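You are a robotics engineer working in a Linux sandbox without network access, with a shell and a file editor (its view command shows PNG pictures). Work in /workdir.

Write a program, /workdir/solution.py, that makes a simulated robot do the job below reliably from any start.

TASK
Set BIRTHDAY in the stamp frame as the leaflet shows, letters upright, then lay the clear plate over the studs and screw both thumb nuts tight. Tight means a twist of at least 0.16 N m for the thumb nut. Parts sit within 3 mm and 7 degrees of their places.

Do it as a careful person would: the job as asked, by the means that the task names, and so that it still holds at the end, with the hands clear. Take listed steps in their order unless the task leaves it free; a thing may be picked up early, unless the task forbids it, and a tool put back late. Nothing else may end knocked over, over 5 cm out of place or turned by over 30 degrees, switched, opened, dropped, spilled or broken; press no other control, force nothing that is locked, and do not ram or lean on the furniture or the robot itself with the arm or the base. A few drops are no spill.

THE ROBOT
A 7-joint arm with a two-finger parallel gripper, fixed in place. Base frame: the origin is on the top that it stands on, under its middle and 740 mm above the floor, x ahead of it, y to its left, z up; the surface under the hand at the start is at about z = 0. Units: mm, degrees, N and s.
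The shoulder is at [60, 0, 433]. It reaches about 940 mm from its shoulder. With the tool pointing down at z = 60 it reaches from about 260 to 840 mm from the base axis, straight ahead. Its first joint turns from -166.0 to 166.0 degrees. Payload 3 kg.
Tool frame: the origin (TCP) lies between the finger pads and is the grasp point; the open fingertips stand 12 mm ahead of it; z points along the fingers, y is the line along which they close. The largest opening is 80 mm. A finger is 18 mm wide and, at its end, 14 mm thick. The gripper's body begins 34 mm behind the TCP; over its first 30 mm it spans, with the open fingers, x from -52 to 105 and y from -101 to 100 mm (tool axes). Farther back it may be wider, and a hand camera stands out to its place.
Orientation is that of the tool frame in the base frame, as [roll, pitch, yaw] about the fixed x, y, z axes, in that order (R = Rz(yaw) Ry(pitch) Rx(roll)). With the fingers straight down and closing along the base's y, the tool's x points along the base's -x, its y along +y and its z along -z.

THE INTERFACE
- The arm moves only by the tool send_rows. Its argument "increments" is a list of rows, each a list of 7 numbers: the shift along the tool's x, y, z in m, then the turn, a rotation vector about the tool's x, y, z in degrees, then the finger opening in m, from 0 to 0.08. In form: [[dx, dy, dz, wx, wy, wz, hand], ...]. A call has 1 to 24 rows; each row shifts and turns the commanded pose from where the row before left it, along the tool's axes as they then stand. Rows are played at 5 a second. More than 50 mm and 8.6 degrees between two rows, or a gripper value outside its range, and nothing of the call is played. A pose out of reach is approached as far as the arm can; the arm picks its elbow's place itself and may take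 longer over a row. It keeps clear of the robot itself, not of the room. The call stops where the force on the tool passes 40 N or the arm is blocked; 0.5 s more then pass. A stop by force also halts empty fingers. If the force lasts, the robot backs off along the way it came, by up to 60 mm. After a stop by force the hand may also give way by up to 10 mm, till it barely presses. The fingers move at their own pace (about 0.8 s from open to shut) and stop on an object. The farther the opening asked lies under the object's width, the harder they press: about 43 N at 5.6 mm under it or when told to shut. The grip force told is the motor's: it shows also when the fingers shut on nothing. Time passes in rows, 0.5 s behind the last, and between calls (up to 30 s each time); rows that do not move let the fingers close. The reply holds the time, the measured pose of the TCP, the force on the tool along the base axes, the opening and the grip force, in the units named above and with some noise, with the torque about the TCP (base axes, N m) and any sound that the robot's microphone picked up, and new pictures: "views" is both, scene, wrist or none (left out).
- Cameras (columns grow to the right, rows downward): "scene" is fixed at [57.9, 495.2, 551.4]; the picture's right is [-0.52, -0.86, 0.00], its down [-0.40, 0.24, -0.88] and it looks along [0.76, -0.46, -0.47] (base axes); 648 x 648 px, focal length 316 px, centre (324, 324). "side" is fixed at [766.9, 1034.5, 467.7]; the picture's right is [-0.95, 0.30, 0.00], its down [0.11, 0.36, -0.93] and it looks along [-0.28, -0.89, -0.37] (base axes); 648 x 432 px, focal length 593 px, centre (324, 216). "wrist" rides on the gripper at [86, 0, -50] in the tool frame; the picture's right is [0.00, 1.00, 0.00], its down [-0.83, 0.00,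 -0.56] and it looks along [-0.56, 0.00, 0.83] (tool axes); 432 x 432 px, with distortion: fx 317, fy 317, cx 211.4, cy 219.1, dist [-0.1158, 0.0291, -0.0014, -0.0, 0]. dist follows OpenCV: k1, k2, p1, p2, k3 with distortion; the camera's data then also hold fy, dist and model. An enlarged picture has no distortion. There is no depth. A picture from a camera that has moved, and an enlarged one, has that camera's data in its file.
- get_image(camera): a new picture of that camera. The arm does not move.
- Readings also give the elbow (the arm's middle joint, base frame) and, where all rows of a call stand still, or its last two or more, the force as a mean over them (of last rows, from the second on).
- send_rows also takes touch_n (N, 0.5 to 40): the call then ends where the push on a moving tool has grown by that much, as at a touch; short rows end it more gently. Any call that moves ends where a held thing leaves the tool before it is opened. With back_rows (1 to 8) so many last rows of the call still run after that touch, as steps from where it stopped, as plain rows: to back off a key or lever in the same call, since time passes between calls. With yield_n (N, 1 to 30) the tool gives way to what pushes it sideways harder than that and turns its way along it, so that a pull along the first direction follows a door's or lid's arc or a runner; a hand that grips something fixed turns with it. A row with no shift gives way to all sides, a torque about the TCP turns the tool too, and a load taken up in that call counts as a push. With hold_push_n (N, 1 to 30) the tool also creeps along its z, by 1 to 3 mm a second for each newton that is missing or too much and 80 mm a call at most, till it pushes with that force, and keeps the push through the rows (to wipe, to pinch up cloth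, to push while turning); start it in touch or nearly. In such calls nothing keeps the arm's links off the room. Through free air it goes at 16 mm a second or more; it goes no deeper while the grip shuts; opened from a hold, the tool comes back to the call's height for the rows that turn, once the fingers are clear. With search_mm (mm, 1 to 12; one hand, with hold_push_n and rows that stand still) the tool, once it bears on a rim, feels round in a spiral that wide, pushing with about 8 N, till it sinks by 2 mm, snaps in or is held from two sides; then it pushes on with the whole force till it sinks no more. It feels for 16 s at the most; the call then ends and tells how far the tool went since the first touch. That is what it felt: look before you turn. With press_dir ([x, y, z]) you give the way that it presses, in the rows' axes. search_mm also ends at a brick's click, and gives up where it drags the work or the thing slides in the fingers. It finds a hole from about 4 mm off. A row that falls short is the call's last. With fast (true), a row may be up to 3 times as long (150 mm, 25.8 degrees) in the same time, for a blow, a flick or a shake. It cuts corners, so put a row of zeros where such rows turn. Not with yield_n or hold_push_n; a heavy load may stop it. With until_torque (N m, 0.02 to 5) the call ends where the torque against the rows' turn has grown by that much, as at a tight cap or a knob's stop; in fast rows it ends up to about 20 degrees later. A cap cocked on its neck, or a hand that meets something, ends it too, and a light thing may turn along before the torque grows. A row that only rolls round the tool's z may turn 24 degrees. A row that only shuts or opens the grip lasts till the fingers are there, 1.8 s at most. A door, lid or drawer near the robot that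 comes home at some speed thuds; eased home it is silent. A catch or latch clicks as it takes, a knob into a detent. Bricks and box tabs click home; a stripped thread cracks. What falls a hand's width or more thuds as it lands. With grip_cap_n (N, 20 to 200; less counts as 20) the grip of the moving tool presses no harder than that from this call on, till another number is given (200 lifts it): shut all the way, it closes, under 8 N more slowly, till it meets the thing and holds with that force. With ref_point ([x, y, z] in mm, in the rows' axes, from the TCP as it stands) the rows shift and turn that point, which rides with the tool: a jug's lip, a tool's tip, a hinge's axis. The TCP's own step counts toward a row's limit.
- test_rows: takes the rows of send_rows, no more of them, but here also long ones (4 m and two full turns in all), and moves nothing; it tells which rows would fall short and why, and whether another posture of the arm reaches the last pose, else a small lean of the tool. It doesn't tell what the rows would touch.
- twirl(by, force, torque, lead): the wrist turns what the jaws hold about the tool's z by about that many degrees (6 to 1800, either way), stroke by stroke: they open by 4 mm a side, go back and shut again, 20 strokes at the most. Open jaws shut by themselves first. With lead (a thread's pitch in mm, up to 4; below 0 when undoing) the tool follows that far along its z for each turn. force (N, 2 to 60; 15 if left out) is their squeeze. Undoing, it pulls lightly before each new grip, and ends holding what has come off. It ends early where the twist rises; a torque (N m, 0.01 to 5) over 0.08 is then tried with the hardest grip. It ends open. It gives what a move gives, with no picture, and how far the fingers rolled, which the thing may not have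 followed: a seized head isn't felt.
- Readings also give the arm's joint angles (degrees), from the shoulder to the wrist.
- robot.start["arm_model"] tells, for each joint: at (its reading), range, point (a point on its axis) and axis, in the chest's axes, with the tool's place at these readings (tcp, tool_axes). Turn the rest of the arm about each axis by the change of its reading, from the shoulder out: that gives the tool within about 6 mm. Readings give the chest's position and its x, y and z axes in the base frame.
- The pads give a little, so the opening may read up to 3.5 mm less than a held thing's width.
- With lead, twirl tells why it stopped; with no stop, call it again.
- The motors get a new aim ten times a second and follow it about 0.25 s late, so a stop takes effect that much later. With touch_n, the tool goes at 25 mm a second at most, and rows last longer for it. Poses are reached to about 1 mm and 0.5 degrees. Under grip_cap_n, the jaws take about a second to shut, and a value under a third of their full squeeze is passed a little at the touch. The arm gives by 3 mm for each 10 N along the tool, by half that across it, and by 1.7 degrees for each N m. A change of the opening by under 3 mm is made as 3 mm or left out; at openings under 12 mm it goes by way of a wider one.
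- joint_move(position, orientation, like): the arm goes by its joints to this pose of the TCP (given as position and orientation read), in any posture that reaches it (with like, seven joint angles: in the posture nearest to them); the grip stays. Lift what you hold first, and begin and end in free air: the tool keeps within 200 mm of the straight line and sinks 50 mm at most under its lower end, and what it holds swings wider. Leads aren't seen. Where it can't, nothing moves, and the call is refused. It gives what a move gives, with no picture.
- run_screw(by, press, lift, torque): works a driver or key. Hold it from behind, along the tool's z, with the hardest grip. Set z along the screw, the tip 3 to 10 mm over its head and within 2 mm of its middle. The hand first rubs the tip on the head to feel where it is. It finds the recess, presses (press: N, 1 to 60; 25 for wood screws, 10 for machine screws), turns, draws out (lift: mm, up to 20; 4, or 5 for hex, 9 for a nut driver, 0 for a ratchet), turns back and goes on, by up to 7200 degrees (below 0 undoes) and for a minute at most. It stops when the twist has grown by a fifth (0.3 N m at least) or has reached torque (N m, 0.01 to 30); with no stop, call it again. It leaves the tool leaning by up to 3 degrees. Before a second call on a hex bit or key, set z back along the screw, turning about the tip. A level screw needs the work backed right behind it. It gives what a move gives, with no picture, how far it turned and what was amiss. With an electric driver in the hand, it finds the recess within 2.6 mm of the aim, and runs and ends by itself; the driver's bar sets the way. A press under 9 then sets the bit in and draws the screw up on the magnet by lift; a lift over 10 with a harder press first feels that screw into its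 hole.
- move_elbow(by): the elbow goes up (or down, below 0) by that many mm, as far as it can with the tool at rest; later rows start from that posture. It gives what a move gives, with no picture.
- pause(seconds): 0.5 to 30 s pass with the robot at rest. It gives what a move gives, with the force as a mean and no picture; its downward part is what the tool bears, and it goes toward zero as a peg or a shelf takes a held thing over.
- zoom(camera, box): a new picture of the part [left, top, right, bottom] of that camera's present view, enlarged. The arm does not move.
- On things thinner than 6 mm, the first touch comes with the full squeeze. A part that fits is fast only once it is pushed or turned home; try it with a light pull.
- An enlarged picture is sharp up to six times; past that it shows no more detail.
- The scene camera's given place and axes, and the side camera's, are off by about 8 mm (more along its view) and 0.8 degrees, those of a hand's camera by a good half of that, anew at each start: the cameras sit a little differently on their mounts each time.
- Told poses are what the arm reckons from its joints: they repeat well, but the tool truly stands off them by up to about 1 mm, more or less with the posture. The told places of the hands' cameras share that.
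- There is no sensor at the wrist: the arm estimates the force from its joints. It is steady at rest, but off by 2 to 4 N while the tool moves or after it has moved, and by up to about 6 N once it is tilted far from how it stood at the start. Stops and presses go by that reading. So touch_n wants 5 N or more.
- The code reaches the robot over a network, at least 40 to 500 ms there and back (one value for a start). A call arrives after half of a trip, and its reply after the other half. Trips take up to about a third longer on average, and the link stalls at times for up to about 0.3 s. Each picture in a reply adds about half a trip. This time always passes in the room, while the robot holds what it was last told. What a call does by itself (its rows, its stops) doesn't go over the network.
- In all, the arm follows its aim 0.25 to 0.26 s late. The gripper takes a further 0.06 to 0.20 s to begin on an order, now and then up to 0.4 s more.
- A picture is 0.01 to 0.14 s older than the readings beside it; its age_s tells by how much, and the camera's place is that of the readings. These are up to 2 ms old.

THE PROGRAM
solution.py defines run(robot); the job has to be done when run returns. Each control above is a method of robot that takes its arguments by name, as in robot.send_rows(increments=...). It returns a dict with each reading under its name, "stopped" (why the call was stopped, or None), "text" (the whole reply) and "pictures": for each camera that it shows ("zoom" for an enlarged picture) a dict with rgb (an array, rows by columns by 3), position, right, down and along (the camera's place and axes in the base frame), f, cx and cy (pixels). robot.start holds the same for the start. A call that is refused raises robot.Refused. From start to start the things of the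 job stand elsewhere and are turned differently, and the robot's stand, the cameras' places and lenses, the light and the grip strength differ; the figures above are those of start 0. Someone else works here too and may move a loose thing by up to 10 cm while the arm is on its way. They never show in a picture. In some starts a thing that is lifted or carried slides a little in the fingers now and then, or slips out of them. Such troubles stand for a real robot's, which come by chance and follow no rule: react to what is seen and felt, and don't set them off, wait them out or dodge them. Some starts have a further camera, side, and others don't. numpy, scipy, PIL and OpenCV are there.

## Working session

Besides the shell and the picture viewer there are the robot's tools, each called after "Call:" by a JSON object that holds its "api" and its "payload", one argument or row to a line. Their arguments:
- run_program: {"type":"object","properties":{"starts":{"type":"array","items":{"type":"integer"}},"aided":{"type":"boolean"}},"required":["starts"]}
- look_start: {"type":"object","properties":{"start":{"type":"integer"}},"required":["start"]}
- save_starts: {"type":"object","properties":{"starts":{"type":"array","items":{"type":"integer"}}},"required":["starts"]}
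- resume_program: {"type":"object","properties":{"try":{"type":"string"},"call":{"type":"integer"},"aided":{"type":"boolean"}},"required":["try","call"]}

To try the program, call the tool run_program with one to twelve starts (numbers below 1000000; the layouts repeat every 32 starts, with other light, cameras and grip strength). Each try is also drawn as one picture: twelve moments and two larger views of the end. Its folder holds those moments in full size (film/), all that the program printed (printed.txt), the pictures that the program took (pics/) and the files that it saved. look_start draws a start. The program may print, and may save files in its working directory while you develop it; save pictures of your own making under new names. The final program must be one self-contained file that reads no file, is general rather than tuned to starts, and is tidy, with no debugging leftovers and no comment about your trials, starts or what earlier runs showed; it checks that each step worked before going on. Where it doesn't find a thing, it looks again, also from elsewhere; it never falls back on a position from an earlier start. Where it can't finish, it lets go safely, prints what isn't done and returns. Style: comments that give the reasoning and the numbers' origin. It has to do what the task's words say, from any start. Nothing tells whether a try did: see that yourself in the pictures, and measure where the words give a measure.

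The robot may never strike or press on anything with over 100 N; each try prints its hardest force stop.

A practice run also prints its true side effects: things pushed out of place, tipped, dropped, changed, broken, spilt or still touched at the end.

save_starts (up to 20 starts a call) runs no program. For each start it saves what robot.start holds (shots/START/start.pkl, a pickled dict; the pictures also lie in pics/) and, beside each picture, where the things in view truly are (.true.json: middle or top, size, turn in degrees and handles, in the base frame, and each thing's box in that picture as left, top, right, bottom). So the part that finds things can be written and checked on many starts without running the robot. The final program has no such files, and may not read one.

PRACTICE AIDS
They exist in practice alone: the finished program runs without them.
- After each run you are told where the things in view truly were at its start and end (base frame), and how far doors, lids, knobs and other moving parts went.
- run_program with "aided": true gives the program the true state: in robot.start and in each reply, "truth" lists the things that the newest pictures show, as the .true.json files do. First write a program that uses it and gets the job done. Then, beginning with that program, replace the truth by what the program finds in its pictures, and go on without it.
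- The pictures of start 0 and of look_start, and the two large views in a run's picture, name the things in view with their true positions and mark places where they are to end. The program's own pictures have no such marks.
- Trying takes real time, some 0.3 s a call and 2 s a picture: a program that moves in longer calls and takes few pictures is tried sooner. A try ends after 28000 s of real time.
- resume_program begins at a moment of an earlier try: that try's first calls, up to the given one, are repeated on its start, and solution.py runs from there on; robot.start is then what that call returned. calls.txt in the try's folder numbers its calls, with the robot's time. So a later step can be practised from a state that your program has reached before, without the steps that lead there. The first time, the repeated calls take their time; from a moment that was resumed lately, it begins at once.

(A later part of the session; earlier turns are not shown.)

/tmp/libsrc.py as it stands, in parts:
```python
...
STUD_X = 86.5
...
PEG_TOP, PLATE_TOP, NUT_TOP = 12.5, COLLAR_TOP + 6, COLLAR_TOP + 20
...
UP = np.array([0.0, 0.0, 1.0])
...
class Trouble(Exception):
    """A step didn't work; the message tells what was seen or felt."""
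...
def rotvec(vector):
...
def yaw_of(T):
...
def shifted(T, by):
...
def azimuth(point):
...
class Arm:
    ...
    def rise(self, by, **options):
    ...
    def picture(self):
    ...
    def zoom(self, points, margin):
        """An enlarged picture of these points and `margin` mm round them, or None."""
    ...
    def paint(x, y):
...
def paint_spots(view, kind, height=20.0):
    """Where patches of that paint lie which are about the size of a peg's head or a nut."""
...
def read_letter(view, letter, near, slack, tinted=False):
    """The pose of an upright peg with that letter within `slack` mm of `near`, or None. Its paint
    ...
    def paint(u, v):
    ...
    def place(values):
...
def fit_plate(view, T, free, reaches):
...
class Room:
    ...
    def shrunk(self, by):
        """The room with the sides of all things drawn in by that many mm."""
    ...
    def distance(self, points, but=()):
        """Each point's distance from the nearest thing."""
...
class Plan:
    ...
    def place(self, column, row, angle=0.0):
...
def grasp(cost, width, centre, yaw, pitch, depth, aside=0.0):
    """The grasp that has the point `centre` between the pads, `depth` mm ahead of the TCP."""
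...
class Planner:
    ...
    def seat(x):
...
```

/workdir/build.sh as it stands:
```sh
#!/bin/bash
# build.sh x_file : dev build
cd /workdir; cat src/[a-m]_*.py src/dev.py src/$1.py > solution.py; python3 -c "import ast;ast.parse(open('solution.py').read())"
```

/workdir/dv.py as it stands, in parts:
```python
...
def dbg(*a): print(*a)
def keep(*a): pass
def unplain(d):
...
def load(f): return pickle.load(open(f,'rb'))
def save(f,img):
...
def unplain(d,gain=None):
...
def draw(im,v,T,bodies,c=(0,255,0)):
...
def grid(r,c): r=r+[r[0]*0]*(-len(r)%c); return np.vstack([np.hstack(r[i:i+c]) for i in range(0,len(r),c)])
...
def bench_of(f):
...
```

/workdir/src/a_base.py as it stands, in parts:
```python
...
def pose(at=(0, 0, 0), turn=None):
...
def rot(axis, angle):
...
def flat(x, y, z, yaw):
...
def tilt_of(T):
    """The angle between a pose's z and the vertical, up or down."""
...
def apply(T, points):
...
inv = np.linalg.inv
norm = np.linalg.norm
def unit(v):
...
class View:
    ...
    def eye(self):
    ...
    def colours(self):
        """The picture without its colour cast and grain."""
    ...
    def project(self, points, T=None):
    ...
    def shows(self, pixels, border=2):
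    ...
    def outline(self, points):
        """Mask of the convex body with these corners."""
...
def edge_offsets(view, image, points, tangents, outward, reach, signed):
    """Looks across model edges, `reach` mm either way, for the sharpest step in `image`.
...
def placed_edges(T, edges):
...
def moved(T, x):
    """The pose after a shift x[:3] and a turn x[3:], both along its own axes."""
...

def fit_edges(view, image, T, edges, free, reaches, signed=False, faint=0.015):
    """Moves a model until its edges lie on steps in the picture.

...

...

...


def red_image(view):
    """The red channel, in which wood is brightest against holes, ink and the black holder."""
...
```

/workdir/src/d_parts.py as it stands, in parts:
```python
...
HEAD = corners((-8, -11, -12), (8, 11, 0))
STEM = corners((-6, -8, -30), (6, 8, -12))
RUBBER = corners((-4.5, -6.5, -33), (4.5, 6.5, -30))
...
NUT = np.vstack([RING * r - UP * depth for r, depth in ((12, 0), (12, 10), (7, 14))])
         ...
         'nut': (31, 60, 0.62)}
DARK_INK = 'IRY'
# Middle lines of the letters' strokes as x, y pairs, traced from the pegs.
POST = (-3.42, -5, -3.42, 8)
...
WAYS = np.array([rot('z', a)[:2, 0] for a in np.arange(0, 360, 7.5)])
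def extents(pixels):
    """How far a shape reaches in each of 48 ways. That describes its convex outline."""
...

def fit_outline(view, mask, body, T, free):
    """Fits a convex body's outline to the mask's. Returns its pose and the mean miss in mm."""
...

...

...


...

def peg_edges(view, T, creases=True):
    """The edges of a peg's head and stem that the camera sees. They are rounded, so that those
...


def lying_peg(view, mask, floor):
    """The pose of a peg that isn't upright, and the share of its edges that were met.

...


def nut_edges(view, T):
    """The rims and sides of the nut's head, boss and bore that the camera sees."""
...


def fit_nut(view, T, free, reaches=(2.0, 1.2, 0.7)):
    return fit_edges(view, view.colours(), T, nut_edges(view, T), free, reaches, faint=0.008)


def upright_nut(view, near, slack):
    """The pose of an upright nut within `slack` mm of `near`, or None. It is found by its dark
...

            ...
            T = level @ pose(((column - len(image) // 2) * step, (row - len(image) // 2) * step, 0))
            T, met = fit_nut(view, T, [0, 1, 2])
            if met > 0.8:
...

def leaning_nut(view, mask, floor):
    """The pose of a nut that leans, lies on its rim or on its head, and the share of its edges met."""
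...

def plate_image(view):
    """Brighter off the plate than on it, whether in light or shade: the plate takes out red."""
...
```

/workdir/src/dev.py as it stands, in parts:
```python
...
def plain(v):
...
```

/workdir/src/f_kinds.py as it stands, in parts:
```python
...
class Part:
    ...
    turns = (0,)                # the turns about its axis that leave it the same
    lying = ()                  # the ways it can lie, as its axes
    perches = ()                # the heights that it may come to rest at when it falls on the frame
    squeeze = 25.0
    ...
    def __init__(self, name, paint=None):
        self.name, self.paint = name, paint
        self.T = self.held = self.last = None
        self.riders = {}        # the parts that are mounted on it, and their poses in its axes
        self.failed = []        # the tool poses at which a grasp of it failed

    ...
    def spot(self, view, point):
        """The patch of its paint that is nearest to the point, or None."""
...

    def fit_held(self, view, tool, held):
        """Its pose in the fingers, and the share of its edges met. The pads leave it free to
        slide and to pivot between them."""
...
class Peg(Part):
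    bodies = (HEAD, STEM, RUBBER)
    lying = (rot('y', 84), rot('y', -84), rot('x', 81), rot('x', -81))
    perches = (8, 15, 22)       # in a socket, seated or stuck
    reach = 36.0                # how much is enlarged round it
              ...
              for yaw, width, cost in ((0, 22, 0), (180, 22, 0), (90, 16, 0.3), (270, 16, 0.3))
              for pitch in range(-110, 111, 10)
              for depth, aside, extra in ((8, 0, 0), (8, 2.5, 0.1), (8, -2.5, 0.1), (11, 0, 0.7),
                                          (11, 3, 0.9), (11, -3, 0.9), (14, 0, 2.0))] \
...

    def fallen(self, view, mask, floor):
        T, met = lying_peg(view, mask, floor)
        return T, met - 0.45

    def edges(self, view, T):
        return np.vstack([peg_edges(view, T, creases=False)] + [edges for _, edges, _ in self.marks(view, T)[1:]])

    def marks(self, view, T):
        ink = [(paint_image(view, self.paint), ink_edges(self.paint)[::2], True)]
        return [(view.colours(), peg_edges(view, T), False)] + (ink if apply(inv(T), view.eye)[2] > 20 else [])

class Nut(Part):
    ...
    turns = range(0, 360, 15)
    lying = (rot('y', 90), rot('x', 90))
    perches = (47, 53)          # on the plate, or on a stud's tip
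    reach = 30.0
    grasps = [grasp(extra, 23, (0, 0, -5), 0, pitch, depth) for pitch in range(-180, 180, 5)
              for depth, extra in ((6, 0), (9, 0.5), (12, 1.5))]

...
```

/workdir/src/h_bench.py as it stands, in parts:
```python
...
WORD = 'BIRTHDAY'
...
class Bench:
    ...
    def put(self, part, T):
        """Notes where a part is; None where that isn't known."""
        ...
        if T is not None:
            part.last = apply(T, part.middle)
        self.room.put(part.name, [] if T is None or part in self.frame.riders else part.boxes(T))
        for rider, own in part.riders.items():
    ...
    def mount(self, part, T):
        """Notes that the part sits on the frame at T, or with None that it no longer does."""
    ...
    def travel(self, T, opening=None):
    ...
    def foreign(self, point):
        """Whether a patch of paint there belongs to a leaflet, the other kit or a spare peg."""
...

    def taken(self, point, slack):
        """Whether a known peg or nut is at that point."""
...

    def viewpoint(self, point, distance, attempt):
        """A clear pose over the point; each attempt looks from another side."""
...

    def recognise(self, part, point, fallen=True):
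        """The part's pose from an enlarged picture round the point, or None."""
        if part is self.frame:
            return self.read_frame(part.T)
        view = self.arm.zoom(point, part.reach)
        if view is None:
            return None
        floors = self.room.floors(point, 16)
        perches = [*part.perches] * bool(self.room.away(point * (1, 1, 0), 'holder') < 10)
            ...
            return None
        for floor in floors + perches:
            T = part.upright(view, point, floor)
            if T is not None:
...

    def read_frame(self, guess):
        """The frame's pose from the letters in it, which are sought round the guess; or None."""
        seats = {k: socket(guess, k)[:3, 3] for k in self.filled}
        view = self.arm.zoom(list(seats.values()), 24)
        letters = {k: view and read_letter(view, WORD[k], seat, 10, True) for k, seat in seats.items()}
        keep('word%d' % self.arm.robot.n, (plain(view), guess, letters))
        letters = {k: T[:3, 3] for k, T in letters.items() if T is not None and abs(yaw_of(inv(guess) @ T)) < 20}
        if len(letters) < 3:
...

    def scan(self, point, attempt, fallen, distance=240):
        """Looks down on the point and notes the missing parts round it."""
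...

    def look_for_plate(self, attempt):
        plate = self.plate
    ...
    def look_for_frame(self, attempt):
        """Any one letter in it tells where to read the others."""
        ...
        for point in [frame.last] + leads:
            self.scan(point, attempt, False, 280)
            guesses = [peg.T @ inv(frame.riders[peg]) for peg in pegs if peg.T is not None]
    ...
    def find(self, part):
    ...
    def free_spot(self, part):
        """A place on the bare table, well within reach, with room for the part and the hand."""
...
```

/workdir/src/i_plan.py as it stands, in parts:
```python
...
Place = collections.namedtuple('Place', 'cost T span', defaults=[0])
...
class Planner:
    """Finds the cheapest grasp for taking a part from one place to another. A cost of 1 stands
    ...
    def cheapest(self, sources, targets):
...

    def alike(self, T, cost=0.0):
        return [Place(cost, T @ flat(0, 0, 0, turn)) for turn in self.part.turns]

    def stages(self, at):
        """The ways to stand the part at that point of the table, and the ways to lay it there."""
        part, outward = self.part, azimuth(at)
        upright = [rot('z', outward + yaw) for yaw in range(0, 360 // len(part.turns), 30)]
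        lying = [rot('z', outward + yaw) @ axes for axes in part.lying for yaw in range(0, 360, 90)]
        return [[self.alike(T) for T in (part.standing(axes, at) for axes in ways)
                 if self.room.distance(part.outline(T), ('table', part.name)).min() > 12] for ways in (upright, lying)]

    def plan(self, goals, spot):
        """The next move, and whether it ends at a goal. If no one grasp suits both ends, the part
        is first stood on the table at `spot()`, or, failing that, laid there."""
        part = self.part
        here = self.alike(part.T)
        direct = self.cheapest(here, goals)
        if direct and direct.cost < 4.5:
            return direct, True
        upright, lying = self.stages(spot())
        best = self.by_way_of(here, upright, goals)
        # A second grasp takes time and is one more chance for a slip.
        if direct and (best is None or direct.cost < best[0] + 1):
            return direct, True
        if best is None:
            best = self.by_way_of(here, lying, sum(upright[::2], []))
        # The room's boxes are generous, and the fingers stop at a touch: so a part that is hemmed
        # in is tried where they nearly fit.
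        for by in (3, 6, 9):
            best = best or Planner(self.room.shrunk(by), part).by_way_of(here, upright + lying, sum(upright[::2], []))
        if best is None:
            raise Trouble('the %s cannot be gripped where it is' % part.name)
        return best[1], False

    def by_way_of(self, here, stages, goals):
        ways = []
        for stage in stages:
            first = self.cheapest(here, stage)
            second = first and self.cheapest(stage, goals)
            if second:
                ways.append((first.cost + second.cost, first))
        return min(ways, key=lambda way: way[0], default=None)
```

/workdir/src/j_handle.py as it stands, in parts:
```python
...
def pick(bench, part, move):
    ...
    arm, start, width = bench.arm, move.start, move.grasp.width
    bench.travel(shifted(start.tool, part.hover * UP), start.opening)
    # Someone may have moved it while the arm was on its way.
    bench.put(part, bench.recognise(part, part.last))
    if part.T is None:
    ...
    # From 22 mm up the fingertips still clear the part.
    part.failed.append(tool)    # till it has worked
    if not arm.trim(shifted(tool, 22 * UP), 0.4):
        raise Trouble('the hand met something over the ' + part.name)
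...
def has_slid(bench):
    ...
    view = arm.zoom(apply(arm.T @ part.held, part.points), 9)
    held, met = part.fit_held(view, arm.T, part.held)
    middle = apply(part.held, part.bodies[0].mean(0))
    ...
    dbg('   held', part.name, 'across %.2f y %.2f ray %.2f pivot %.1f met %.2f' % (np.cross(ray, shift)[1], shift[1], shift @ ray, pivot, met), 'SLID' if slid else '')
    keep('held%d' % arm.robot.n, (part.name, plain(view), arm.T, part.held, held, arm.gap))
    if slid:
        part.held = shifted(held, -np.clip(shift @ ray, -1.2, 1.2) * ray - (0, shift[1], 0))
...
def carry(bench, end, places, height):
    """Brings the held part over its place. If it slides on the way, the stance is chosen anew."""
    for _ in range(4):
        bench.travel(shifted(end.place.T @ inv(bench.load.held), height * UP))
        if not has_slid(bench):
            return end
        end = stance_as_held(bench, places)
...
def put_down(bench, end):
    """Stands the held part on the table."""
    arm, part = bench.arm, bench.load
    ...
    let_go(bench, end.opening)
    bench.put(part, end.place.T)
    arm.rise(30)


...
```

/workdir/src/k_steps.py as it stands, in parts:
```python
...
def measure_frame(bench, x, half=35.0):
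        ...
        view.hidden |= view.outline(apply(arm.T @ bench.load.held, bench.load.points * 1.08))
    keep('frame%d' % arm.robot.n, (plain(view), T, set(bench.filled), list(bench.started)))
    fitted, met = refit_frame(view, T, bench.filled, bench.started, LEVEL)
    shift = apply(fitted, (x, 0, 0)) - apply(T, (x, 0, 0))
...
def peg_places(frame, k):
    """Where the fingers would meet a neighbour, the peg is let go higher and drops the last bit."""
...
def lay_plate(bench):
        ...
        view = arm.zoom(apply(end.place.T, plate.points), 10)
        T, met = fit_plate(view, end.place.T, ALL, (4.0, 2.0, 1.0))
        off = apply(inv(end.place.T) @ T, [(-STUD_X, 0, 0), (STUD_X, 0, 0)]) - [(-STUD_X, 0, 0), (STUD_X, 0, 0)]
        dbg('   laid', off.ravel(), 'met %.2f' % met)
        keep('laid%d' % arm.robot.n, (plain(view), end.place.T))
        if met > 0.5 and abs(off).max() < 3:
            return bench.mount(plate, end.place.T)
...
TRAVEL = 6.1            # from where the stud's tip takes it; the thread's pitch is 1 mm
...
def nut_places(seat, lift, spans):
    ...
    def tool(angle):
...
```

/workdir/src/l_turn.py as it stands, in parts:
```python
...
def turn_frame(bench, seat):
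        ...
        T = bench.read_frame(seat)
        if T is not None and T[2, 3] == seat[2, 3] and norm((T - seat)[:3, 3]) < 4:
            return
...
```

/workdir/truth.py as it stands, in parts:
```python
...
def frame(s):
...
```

```bash
cd /workdir; cp -r src src_bak_0100
python - <<'E'
import re
def sub(f,a,b,n=1):
    s=open(f).read(); assert s.count(a)>=1,(f,a); open(f,'w').write(s.replace(a,b) if n==0 else s.replace(a,b,n))
def between(f,a,b,new):
    s=open(f).read(); i=s.index(a); j=s.index(b,i); open(f,'w').write(s[:i]+new+s[j:])

sub('src/l_turn.py',"T is not None and T[2, 3] == seat[2, 3] and norm((T - seat)[:3, 3]) < 4","T is not None and abs((T - seat)[2, 3]) < 2 and norm((T - seat)[:3, 3]) < 4")

between('src/a_base.py','def fit_edges(','def red_image(','''def fit_views(sights, T, free, reaches, signed=False, faint=0.015):
    """Moves a model until its edges lie on steps in the pictures.

    A sight is a view, its image and the edges that it shows, as rows of point, tangent and outward
    normal. `free` lists which of the six motions of moved() may change. Returns the pose and the
    share of the shown edges that were met."""
    met = 0.0
    for reach in reaches:
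        steps, shown = [], 0
        for view, image, edges in sights:
            points, tangents, outward = placed_edges(T, edges)
            ok, found, normal, strength = edge_offsets(view, image, points, tangents, outward, reach, signed)
            ok &= strength > faint
            shown += view.shows(view.project(points), 4).sum()
            if ok.sum() >= 12:
                steps.append((view, edges[ok, 0], found[ok], normal[ok], view.scale(points[ok].mean(0))))
        if not steps:
            return T, 0.0

        def misses(values):
            tried = moved(T, np.eye(6)[:, free] @ values)
            # The faint pull towards the guess settles motions that the edges leave open.
            return np.concatenate([((view.project(apply(tried, points)) - found) * normal).sum(1) / scale
                                   for view, points, found, normal, scale in steps] + [0.01 * values])

        fit = least_squares(misses, np.zeros(len(free)), loss='cauchy', f_scale=0.3 * reach, max_nfev=12)
        T = moved(T, np.eye(6)[:, free] @ fit.x)
        # An edge is met within 0.35 mm or a pixel; several views agree to some 0.6 mm only.
        met = (abs(fit.fun[:-len(free)]) < max(0.35 if len(sights) == 1 else 0.6, 1 / steps[0][-1])).sum() / shown
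    return T, met


def fit_edges(view, image, T, edges, *arguments, **options):
    return fit_views([(view, image, edges)], T, *arguments, **options)


''')

between('src/d_parts.py','def fit_outline(','def peg_edges(','''def outline_fits(sights, body, orientations):
    """Poses in which a convex body's outline is like the masks' in these views, best first.

    The masks' middles tell where it is, so nothing is assumed about what it rests on."""
    views = [view for view, _ in sights]
    seen = [extents(cv2.convexHull(cv2.findNonZero(mask))[:, 0].astype(float)) + 0.4 for _, mask in sights]
    rays = [unit(view.rays(reach @ WAYS / (len(WAYS) / 2))) for view, reach in zip(views, seen)]
    across = [np.eye(3) - np.outer(ray, ray) for ray in rays]
    middle = np.linalg.solve(sum(across), sum(A @ view.eye for A, view in zip(across, views)))
    own = body - body.mean(0)

    def misses(points):
        return np.concatenate([(extents(view.project(points)) - reach) / view.scale(middle)
                               for view, reach in zip(views, seen)], -1)

    left = orientations[np.argsort(abs(misses(own @ orientations.transpose(0, 2, 1) + middle)).mean(1))]
    while len(left):
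        T = pose(middle, left[0])
        fit = least_squares(lambda x: np.r_[misses(apply(moved(T, x), own)), 0.05 * x], np.zeros(6),
                            loss='soft_l1', f_scale=0.4, max_nfev=15)
        yield moved(T, fit.x) @ pose(-body.mean(0))
        # Those within 30 degrees of it would end the same.
        left = left[(left[:, :, 2] @ left[0][:, 2] < 0.87) | (abs(left[:, :, 1] @ left[0][:, 1]) < 0.87)]


''')
between('src/d_parts.py','def lying_peg(','def nut_edges(','')
between('src/d_parts.py','def leaning_nut(','def plate_image(','')
sub('src/d_parts.py','''def fit_nut(view, T, free, reaches=(2.0, 1.2, 0.7)):
    return fit_edges(view, view.colours(), T, nut_edges(view, T), free, reaches, faint=0.008)


''','')
sub('src/d_parts.py',"T, met = fit_nut(view, T, [0, 1, 2])","T, met = fit_edges(view, view.colours(), T, nut_edges(view, T), [0, 1, 2], (2.0, 1.2, 0.7), faint=0.008)")

f='src/f_kinds.py'
sub(f,'''    lying = ()                  # the ways it can lie, as its axes
''','''    # The ways to set it down, as an axis to tip it about and angles. It rests at the first angle,
    # and settles there when it is let go at another: one grasp can't turn it by over 85 degrees.
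    stands, lies = [('y', 0)], []
''')
sub(f,'''        self.T = self.held = self.last = None
''','''        self.T = self.held = self.last = None
        self.upset = False      # whether it lay or leaned when it was last seen
''')
sub(f,'''    def fit_held(self, view, tool, held):
        """Its pose in the fingers''','''    def paint_share(self, view, mask, T):
        """How much of the mask lies on its painted body."""
        return (mask & view.outline(apply(T, self.painted))).sum() / mask.sum()

    def fallen(self, sights):
        """Its pose from views and their masks, when it isn't upright, and a score of up to 1.
        The paint's outline gives some likely poses; the edges tell them apart."""
        orientations = np.array([rot('z', yaw) @ rot('y', tilt) @ rot('z', roll) for yaw in range(0, 360, 15)
                                 for tilt in range(20, 181, 20) for roll in self.rolls])
        images, fits = [view.colours() for view, _ in sights], []
        for T in itertools.islice(outline_fits(sights, self.painted, orientations), 8):
            for reaches in ((2.5, 1.5), (1.2, 0.8)):
                T, met = fit_views([(view, image, self.all_edges(view, T)) for (view, _), image in zip(sights, images)],
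                                   T, ALL, reaches, faint=0.008)
            if apply(T, self.points)[:, 2].min() > -4:
                fits.append((met * np.mean([self.paint_share(*sight, T) for sight in sights]), T))
        dbg('   fits', self.name, [(float(round(s, 2)), round(np.degrees(np.arccos(T[2, 2])))) for s, T in fits])
        score, T = max(fits, key=lambda fit: fit[0], default=(0, None))
        return T, score

    def fit_held(self, view, tool, held):
        """Its pose in the fingers''')
sub(f,'''    lying = (rot('y', 84), rot('y', -84), rot('x', 81), rot('x', -81))
''','''    painted, rolls, all_edges = HEAD, range(0, 180, 30), staticmethod(peg_edges)
    # It lies on its head's edge and its stem's end.
    lies = [('y', 84, 98), ('y', -84, -98), ('x', 81, 95), ('x', -81, -95)]
''')
sub(f,'''    def fallen(self, view, mask, floor):
        T, met = lying_peg(view, mask, floor)
        return T, met - 0.45

''','')
sub(f,'''        return [(view.colours(), peg_edges(view, T), False)] + (ink if apply(inv(T), view.eye)[2] > 20 else [])''',
'''        # Of a peg that lay, it isn't known which way round the letter stands.
        readable = apply(inv(T), view.eye)[2] > 20 and not self.upset
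        return [(view.colours(), peg_edges(view, T), False)] + ink * readable''')
sub(f,"apply(inv(T), view.eye)[2] > 20 and not self.upset","not self.upset and bool(apply(inv(T), view.eye)[2] > 20)")
sub(f,'''    lying = (rot('y', 90), rot('x', 90))
''','''    painted, rolls, all_edges = NUT, [0], staticmethod(nut_edges)
    stands, lies = [('y', 0, -15, 15)], [('y', 90, 80, 100)]
''')
between(f,'''    def fallen(self, view, mask, floor):
        T, met = leaning_nut''','''    def edges(self, view, T):
        return nut_edges''','''    def fallen(self, sights):
        T, score = super().fallen(sights)
        # Its x is turned to point up the slope, so that one of its grasps closes level.
        return T if T is None else T @ flat(0, 0, 0, np.degrees(np.arctan2(T[2, 1], T[2, 0]))), score

''')
E
cat > /tmp/f4.py <<'E'
from dv import *
def test(part,files):
    S=[]
    for f in files:
        name,v,point,floors,T=load('runs/'+f); v=unplain(v)
        S.append((v,part.spot(v,point)))
    t=_time.time(); T,s=part.fallen(S); print(part.name,'%.2f'%s,T is not None and (apply(T,(0,0,-16.5)),tilt_of(T),T[2,:3],apply(T,part.points)[:,2].min()),'%.1fs'%(_time.time()-t))
    ims=[]
    for v,m in S:
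        im=v.rgb.copy()
        if T is not None: draw(im,v,T,(HEAD,STEM,RUBBER) if 'peg' in part.name else (NUT,))
        ims.append(cv2.resize(im,(300,300)))
    return ims
ims=test(Peg('A'),['033_start19/fallen76.pkl','033_start19/fallen206.pkl'])
ims+=test(Peg('B'),['033_start21/fallen%d.pkl'%n for n in (88,255,264)])
ims+=test(Peg('B'),['033_start21/fallen%d.pkl'%n for n in (261,269,274)])
ims+=test(Nut('n','nut'),['033_start11/fallen%d.pkl'%n for n in (85,527)])
ims+=test(Peg('R'),['033_start11/fallen%d.pkl'%n for n in (85,527)])
save('pics/f1.jpg',grid(ims,4))
E
python /tmp/f4.py
```

```text
Traceback (most recent call last):
  File "/tmp/f4.py", line 14, in <module>
    ims=test(Peg('A'),['033_start19/fallen76.pkl','033_start19/fallen206.pkl'])
  File "/tmp/f4.py", line 7, in test
    t=_time.time(); T,s=part.fallen(S); print(part.name,'%.2f'%s,T is not None and (apply(T,(0,0,-16.5)),tilt_of(T),T[2,:3],apply(T,part.points)[:,2].min()),'%.1fs'%(_time.time()-t))
      ^^^^^
NameError: name '_time' is not defined
```

```bash
cd /workdir; sed -i '1a import time as _time' /tmp/f4.py; python /tmp/f4.py
```

```text
   fits peg A [(0.71, 136), (0.81, 115), (0.72, 134)]
peg A 0.81 (array([647.47,  78.88,  12.61]), np.float64(65.18310209649901), array([-0.91, -0.01, -0.42]), np.float64(-1.63800514153231)) 0.5s
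   fits peg B [(0.71, 99), (0.9, 82), (0.51, 165), (0.9, 82), (0.69, 99), (0.57, 89), (0.52, 86)]
peg B 0.90 (array([559.41, 211.1 ,  10.34]), np.float64(81.54644688507533), array([-0.95, -0.26,  0.15]), np.float64(0.4697126978020041)) 0.6s
   fits peg B [(0.85, 82), (0.7, 97), (0.53, 91), (0.51, 91), (0.85, 82), (0.7, 97), (0.56, 172)]
peg B 0.85 (array([559.3 , 211.21,  10.51]), np.float64(82.27913523822143), array([0.95, 0.27, 0.13]), np.float64(0.49740815785349035)) 0.6s
   fits n [(0.68, 158), (0.7, 158), (0.69, 22), (0.69, 19), (0.69, 157), (0.72, 160), (0.96, 41), (0.96, 41)]
n 0.96 (array([384.32, 275.24,   3.98]), np.float64(40.628820247086026), array([ 0.65, -0.  ,  0.76]), np.float64(1.1041951312076748)) 0.4s
   fits peg R []
peg R 0.00 False 0.5s
```

```bash
cd /workdir; cat > /tmp/ed.py <<'E'
def sub(f,a,b,n=1):
    f='/workdir/src/'+f; s=open(f).read(); assert s.count(a)>=1,(f,a); open(f,'w').write(s.replace(a,b) if n==0 else s.replace(a,b,n))
def between(f,a,b,new):
    f='/workdir/src/'+f; s=open(f).read(); i=s.index(a); j=s.index(b,i); open(f,'w').write(s[:i]+new+s[j:])
E
PYTHONPATH=/tmp:$PYTHONPATH python - <<'E'
from ed import *
f='h_bench.py'
sub(f,"            part.last = apply(T, part.middle)\n","            part.last, part.upset = apply(T, part.middle), T[2, 2] < 0.999\n")
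sub(f,'''    def recognise(self, part, point, fallen=True):
        """The part's pose from an enlarged picture round the point, or None."""
        if part is self.frame:
            return self.read_frame(part.T)
        view = self.arm.zoom(point, part.reach)
        if view is None:
            return None
''','''    def confirm(self, part):
        """The pose of a known part as it is seen from here, or None where it has gone."""
        if part is self.frame:
            return self.read_frame(part.T)
        view = self.arm.zoom(part.last, part.reach)
        if view and part.upset:
            # One picture can't better the three that it was fitted to.
            mask = part.spot(view, apply(part.T, part.painted.mean(0)))
            return part.T if mask is not None and part.paint_share(view, mask, part.T) > 0.7 else None
        return self.recognise(part, part.last, view)

    def recognise(self, part, point, view=None):
        """The pose of a part that stands upright near the point, or None."""
        view = view or self.arm.zoom(point, part.reach)
        if view is None:
            return None
''')
between(f,'''        for floor in floors + perches:
            T = part.upright(view, point, floor)''','    def read_frame(','''        return next((T for floor in floors + perches for T in [part.upright(view, point, floor)] if T is not None), None)

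    def examine(self, part, point, attempt):
        """The pose of the part, however it lies, from pictures of that point from three sides; or None."""
        views = []
        for side in range(attempt, attempt + 4):
            self.travel(self.viewpoint(point, 170, side))
            view = self.arm.zoom(point, part.reach + 6)
            T = view and self.recognise(part, point, view)
            if T is not None:
                return T
            if view and part.spot(view, point) is not None and all(norm(view.eye - other.eye) > 50 for other in views):
                views.append(view)
            if len(views) == 3:
                break
        # Brass and yellow paint are alike, so the better fit decides what lies there.
        rival = {'R': self.nuts[0], 'nut': self.pegs[2]}.get(part.paint)
        fits = []
        for kind in filter(None, (part, rival)):
            sights = [(view, mask) for view in views for mask in [kind.spot(view, point)] if mask is not None]
            fits.append(kind.fallen(sights) if len(sights) > 1 else (None, 0))
        keep('fallen%d' % self.arm.robot.n, (part.name, [plain(view) for view in views], point, fits))
        T, score = fits[0]
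        # An upright part is known by its marks alone, which tell which way round it stands.
        return T if score > 0.55 and score == max(score for _, score in fits) and T[2, 2] < 0.99 else None

''')
between(f,'    def scan(self','    def look_for_plate(','''    def scan(self, point, attempt, distance=240):
        """Looks down on the point and notes the missing parts that stand round it. Returns each
        missing part's patches of paint."""
        self.travel(self.viewpoint(point, distance, attempt))
        view, patches = self.arm.picture(), {}
        for part in self.pegs + self.nuts:
            if part.T is not None or part is self.load:
                continue
            spots = [p for p, _ in paint_spots(view, part.paint)]
            # Glare can bleach a part's top, so the point itself is tried, too.
            spots += [p for paint, p in self.leads if paint == part.paint and norm(p - point) < 5
                      and all(norm(p - q) > 20 for q in spots)]
            patches[part] = [spot for spot in sorted(spots, key=lambda p: norm(p - point)) if norm(spot - point) < 0.6 * distance
                             and not self.foreign(spot) and view.shows(view.project(spot), 25)]
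            for spot in patches[part]:
                if part.T is None and not self.taken(spot, 12):
                    self.note(part, self.recognise(part, spot))
        return patches

    def note(self, part, T):
        """Notes a peg or nut that was found, unless it is one that is known already."""
        if T is not None and not self.taken(apply(T, part.middle), 10):
            self.put(part, T)
            dbg('found', part.name, apply(T, part.middle), round(yaw_of(T)), round(np.degrees(np.arccos(T[2, 2]))))

    def follow_leads(self, part, attempt, fallen=True):
        """Looks where the part was last and where its paint showed."""
        if part.T is not None:
            return
        if part is self.plate:
            return self.look_for_plate(attempt)
        if part is self.frame:
            return self.look_for_frame(attempt)
        examined = []
        for point in [part.last] * (part.last is not None) + [p for paint, p in self.leads if paint == part.paint]:
            if part.T is not None or point is not part.last and self.taken(point, 20):
                continue
            for spot in self.scan(point, attempt, 300 if point is part.last else 240)[part]:
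                if fallen and part.T is None and not self.taken(spot, 12) and all(norm(spot - p) > 20 for p in examined):
                    examined.append(spot)
                    self.note(part, self.examine(part, spot, attempt))

''')
sub(f,"self.scan(point, attempt, False, 280)","self.scan(point, attempt, 280)")
sub(f,'''        seats = {k: socket(guess, k)[:3, 3] for k in self.filled}
        view = self.arm.zoom(list(seats.values()), 24)
        letters = {k: view and read_letter(view, WORD[k], seat, 10, True) for k, seat in seats.items()}
        keep('word%d' % self.arm.robot.n, (plain(view), guess, letters))
''','''        seats = {k: socket(guess, k)[:3, 3] for k in self.filled}
        view = self.arm.zoom(list(seats.values()), 24)
        letters = {k: view and read_letter(view, WORD[k], seat, 10, True) for k, seat in seats.items()}
''')

f='i_plan.py'
between(f,'    def alike(self','    def by_way_of(','''    def stages(self, at):
        """The ways to stand the part at that point of the table, and the ways to lay it there.
        Each is a list of places that come to the same."""
        part = self.part

        def ways(tips, yaws):
            stages = [[Place(abs(angle - angles[0]) / 30, part.standing(
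                rot('z', azimuth(at) + yaw) @ rot(axis, angle) @ rot('z', turn), at)) for angle in angles for turn in part.turns]
                for axis, *angles in tips for yaw in yaws]
            return [stage for stage in stages if self.room.distance(part.outline(stage[0].T), ('table', part.name)).min() > 12]

        return ways(part.stands, range(0, 360 // len(part.turns), 30)), ways(part.lies, range(0, 360, 90))

    def plan(self, goals, spot):
        """The next move, and whether it ends at a goal. If the part is upset, or no one grasp suits
        both ends, it is first stood on the table at `spot()`, or, failing that, laid there."""
        part = self.part
        here = [Place(0, part.T @ flat(0, 0, 0, turn)) for turn in part.turns]
        direct = None if part.upset else self.cheapest(here, goals)
        if direct and direct.cost < 4.5:
            return direct, True
        upright, lying = self.stages(spot())
        standing = sum(upright[::2], [])
        best = self.by_way_of(here, upright, goals)
        # A second grasp takes time and is one more chance for a slip.
        if direct and (best is None or direct.cost < best[0] + 1):
            return direct, True
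        # Where it is hemmed in, a steep grasp is safer, though it leaves the part lying.
        if best is None or best[1].start.cost > 3:
            best = min(filter(None, (best, self.by_way_of(here, lying, standing))), key=lambda way: way[1].start.cost, default=None)
        # The room's boxes are generous, and the fingers stop at a touch: so at last the part is
        # tried where they nearly fit.
        for by in (3, 6, 9):
            best = best or Planner(self.room.shrunk(by), part).by_way_of(here, upright + lying, standing)
        if best is None:
            raise Trouble('the %s cannot be gripped where it is' % part.name)
        return best[1], False

''')

f='j_handle.py'
sub(f,'''    bench.travel(shifted(start.tool, part.hover * UP), start.opening)
''','''    part.failed.append(start.tool)  # till it has worked
    bench.travel(shifted(start.tool, part.hover * UP), start.opening)
''')
sub(f,"bench.put(part, bench.recognise(part, part.last))","bench.put(part, bench.confirm(part))")
sub(f,"    part.failed.append(tool)    # till it has worked\n","")
sub(f,'''    held, met = part.fit_held(view, arm.T, part.held)''','''    held, met = part.fit_held(view, arm.T, part.held) if view else (part.held, 0.0)''')
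sub(f,"    keep('held%d' % arm.robot.n, (part.name, plain(view), arm.T, part.held, held, arm.gap))\n","    keep('held%d' % arm.robot.n, (part.name, view and plain(view), arm.T, part.held, held, arm.gap))\n")
sub(f,'''    """Stands the held part on the table."""''','''    """Sets the held part on the table."""''')
sub(f,'''    bench.put(part, end.place.T)
    arm.rise(30)
''','''    # A part that was or is upset has to be looked at anew.
    bench.put(part, None if part.upset or tilt_of(end.place.T) > 1 else end.place.T)
    arm.rise(30)
''')
sub(f,'''    for _ in range(4):
        bench.find(part)
        move, final = Planner(bench.room, part).plan(goals, lambda: bench.free_spot(part))
''','''    for _ in range(6):
        bench.find(part)
        try:
            move, final = Planner(bench.room, part).plan(goals, lambda: bench.free_spot(part))
        except Trouble:
            bench.put(part, None)   # it may have been seen wrongly
            raise
''')
f='k_steps.py'
sub(f,'''        T, met = fit_plate(view, end.place.T, ALL, (4.0, 2.0, 1.0))
''','''        T, met = fit_plate(view, end.place.T, ALL, (4.0, 2.0, 1.0)) if view else (end.place.T, 0.0)
''')
sub(f,"        keep('laid%d' % arm.robot.n, (plain(view), end.place.T))\n","")
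sub(f,"    keep('frame%d' % arm.robot.n, (plain(view), T, set(bench.filled), list(bench.started)))\n","")
E
cat > /tmp/f5.py <<'E'
from dv import *
import time as _time
b=bench_of('033_start23/ck467.pkl')
def show(part,T,goals):
    for i in range(4):
        b.put(part,T); t=_time.time()
        m,final=Planner(b.room,part).plan(goals,lambda:b.free_spot(part))
        print('  ',part.name,'tilt %d -> %d'%(np.degrees(np.arccos(T[2,2])),np.degrees(np.arccos(m.end.place.T[2,2]))),final,'cost %.1f lean %d %d'%(m.cost,tilt_of(m.start.tool),tilt_of(m.end.tool)),m.grasp.width,m.grasp.tool[:3,3],'%.1fs'%(_time.time()-t))
        if final: break
        T=m.end.place.T
        z=T[:3,2]; yaw=np.degrees(np.arctan2(z[1],z[0])); ang=np.degrees(np.arccos(z[2]))
        rest=0 if ang<30 else (90 if 'nut' in part.name else (84 if abs(T[2,0])>.5 else 81))
        T=part.standing(rotvec(rot('z',yaw)[:,1]*(rest-ang))@T[:3,:3],apply(T,part.middle))
nut=b.nuts[1]
goals=nut_places(b.frame.T@pose((STUD_X,0,NUT_TOP)),TRAVEL,((90,0),(45,.7)))
show(nut,nut.T,goals); print()
at=np.array([560,-60,0.])
for ax in (rot('y',90),rot('x',180),rot('z',70)@rot('y',40)):
    show(nut,nut.standing(ax,at),goals); print()
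b.put(nut,None)
b.mount(b.plate,None); b.put(b.plate,None)
peg=b.pegs[7]; b.mount(peg,None)
for ax in (rot('y',84),rot('z',90)@rot('y',84),rot('z',200)@rot('x',81),rot('x',180)):
    show(peg,peg.standing(ax,at),peg_places(b.frame.T,7)); print()
b=bench_of('033_start19/ck76.pkl'); show(b.pegs[6],b.pegs[6].T,peg_places(b.frame.T,6))
E
python /tmp/f5.py
```

```text
   second nut tilt 54 -> 90 False cost 1.5 lean 16 25 23 [-8.16  0.   -1.2 ] 3.2s
   second nut tilt 90 -> 14 False cost 2.9 lean 45 29 23 [-6.36  0.    1.36] 1.8s
   second nut tilt 0 -> 0 True cost 1.9 lean 25 25 23 [-3.8   0.    3.16] 1.0s

   second nut tilt 90 -> 14 False cost 2.9 lean 45 29 23 [-6.36  0.    1.36] 1.9s
   second nut tilt 0 -> 0 True cost 1.9 lean 25 25 23 [-3.8   0.    3.16] 1.0s
Traceback (most recent call last):
  File "/tmp/f5.py", line 19, in <module>
    show(nut,nut.standing(ax,at),goals); print()
    ~~~~^^^^^^^^^^^^^^^^^^^^^^^^^^^^^^^
  File "/tmp/f5.py", line 7, in show
    m,final=Planner(b.room,part).plan(goals,lambda:b.free_spot(part))
            ~~~~~~~~~~~~~~~~~~~~~~~~~^^^^^^^^^^^^^^^^^^^^^^^^^^^^^^^^
  File "libsrc", line 1917, in plan
dv.Trouble: the second nut cannot be gripped where it is
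```

```bash
cd /workdir; PYTHONPATH=/tmp:$PYTHONPATH python - <<'E'
from ed import *
sub('f_kinds.py',"[('y', 90, 80, 100)]","[('y', 90, 80, 105)]")
sub('f_kinds.py',"((6, 0), (9, 0.5), (12, 1.5))]","((6, 0), (9, 0.5), (12, 1.5), (14, 2.5))]")
E
python /tmp/f5.py
```

```text
   second nut tilt 54 -> 90 False cost 1.5 lean 16 25 23 [-8.16  0.   -1.2 ] 4.2s
   second nut tilt 90 -> 14 False cost 2.9 lean 45 29 23 [-6.36  0.    1.36] 2.1s
   second nut tilt 0 -> 0 True cost 1.9 lean 25 25 23 [-3.8   0.    3.16] 1.3s

   second nut tilt 90 -> 14 False cost 2.9 lean 45 29 23 [-6.36  0.    1.36] 2.5s
   second nut tilt 0 -> 0 True cost 1.9 lean 25 25 23 [-3.8   0.    3.16] 1.4s

   second nut tilt 180 -> 105 False cost 4.3 lean 25 49 23 [  5.07   0.   -15.88] 6.4s
   second nut tilt 89 -> 14 False cost 2.9 lean 45 29 23 [-6.36  0.    1.36] 2.4s
   second nut tilt 0 -> 0 True cost 1.9 lean 25 25 23 [-3.8   0.    3.16] 1.3s

   second nut tilt 40 -> 14 False cost 1.1 lean 20 4 23 [-2.05  0.    0.64] 2.8s
   second nut tilt 0 -> 0 True cost 1.9 lean 25 25 23 [-3.8   0.    3.16] 1.3s

   peg Y tilt 84 -> 0 False cost 4.1 lean 44 40 22 [-9.    0.    4.72] 1.3s
   peg Y tilt 0 -> 0 True cost 0.9 lean 10 10 22 [1.07 0.   2.31] 0.2s

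   peg Y tilt 84 -> 84 False cost 0.2 lean 4 4 22 [-7.88  0.   -4.61] 2.3s
   peg Y tilt 84 -> 0 False cost 4.1 lean 44 40 22 [-9.    0.    4.72] 1.2s
   peg Y tilt 0 -> 0 True cost 0.9 lean 10 10 22 [1.07 0.   2.31] 0.2s

   peg Y tilt 81 -> 0 False cost 4.3 lean 41 40 16 [0.   9.   4.72] 1.4s
   peg Y tilt 0 -> 0 True cost 0.9 lean 10 10 22 [1.07 0.   2.31] 0.2s

   peg Y tilt 180 -> 98 False cost 4.2 lean 29 52 16 [  4.     0.   -30.93] 2.2s
   peg Y tilt 83 -> 0 False cost 4.1 lean 44 40 22 [ 9.   -0.    4.72] 1.2s
   peg Y tilt 0 -> 0 True cost 0.9 lean 10 10 22 [1.07 0.   2.31] 0.3s

   peg A tilt 84 -> 84 False cost 1.2 lean 4 4 16 [ -7.88   0.   -22.61] 1.7s
   peg A tilt 84 -> 0 False cost 4.1 lean 44 40 22 [-9.    0.    4.72] 0.7s
   peg A tilt 0 -> 0 True cost 0.3 lean 0 0 22 [-2.5  0.   2. ] 0.1s
```

```bash
cd /workdir; PYTHONPATH=/tmp:$PYTHONPATH python - <<'E'
from ed import *
sub('f_kinds.py',"for pitch in range(-110, 111, 10)\n","for pitch in (*range(-110, 111, 10), -35, 35)\n")
sub('d_parts.py',"DARK_INK = 'IRY'\n","ALIKE = {'R': 'nut', 'nut': 'R'}    # brass and yellow paint\nDARK_INK = 'IRY'\n")
f='h_bench.py'
between(f,'    def taken(','    def viewpoint(','''    def taken(self, point, slack, paint=None):
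        """Whether a known peg or nut is at that point; with `paint`, one that may show in it."""
        return any(part.T is not None and norm((part.last - point)[:2]) < slack
                   for part in self.pegs + self.nuts if paint in (None, part.paint, ALIKE.get(part.paint)))

''')
sub(f,"if part.T is None and not self.taken(spot, 12):","if part.T is None and not self.taken(spot, 16, part.paint):")
sub(f,"point is not part.last and self.taken(point, 20):","point is not part.last and self.taken(point, 20, part.paint):")
sub(f,"if fallen and part.T is None and not self.taken(spot, 12) and all(norm(spot - p) > 20 for p in examined):",
"if fallen and part.T is None and not self.taken(spot, 16, part.paint) \\\n                        and all(norm(spot - p) > 20 for p in examined):")
sub(f,'''        # Brass and yellow paint are alike, so the better fit decides what lies there.
        rival = {'R': self.nuts[0], 'nut': self.pegs[2]}.get(part.paint)
''','''        # Where two paints are alike, the better fit decides what lies there.
        rival = next((other for other in self.pegs + self.nuts if other.paint == ALIKE.get(part.paint)), None)
''')
sub(f,'''        view = self.arm.zoom(list(seats.values()), 24)
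''','''        view = self.arm.zoom(list(seats.values()), 24)
''')
E
python /tmp/f5.py | tail -16; ./build.sh x_all; python chk.py
```

```text
   peg Y tilt 0 -> 0 True cost 0.9 lean 10 10 22 [1.07 0.   2.31] 0.2s

   peg Y tilt 84 -> 84 False cost 0.2 lean 4 4 22 [-7.88  0.   -4.61] 2.4s
   peg Y tilt 84 -> 0 False cost 2.7 lean 49 35 22 [-6.64  0.   -0.88] 1.2s
   peg Y tilt 0 -> 0 True cost 0.9 lean 10 10 22 [1.07 0.   2.31] 0.2s

   peg Y tilt 81 -> 0 False cost 3.3 lean 45 35 16 [ 0.    6.64 -0.88] 1.5s
   peg Y tilt 0 -> 0 True cost 0.9 lean 10 10 22 [1.07 0.   2.31] 0.2s

   peg Y tilt 180 -> 98 False cost 4.2 lean 29 52 16 [  4.     0.   -30.93] 2.2s
   peg Y tilt 83 -> 0 False cost 2.7 lean 48 35 22 [ 6.64 -0.   -0.88] 1.2s
   peg Y tilt 0 -> 0 True cost 0.9 lean 10 10 22 [1.07 0.   2.31] 0.3s

   peg A tilt 84 -> 84 False cost 1.2 lean 4 4 16 [ -7.88   0.   -22.61] 1.7s
   peg A tilt 84 -> 0 False cost 2.7 lean 49 35 22 [-6.64  0.   -0.88] 0.8s
   peg A tilt 0 -> 0 True cost 0.3 lean 0 0 22 [-2.5  0.   2. ] 0.1s
unused local misses tried
unused local sweep done
unused local play limits
unused local misses mount
unused local nut_edges aside
unused local best_slide row
unused local free_spot yaw
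unused local ways axis
unused local ways yaw
unused local _short keys
undefined []
unused ['PEG', 'SOCKET_SIZE', 'auto_restore', 'in_reach']
unused methods []
```

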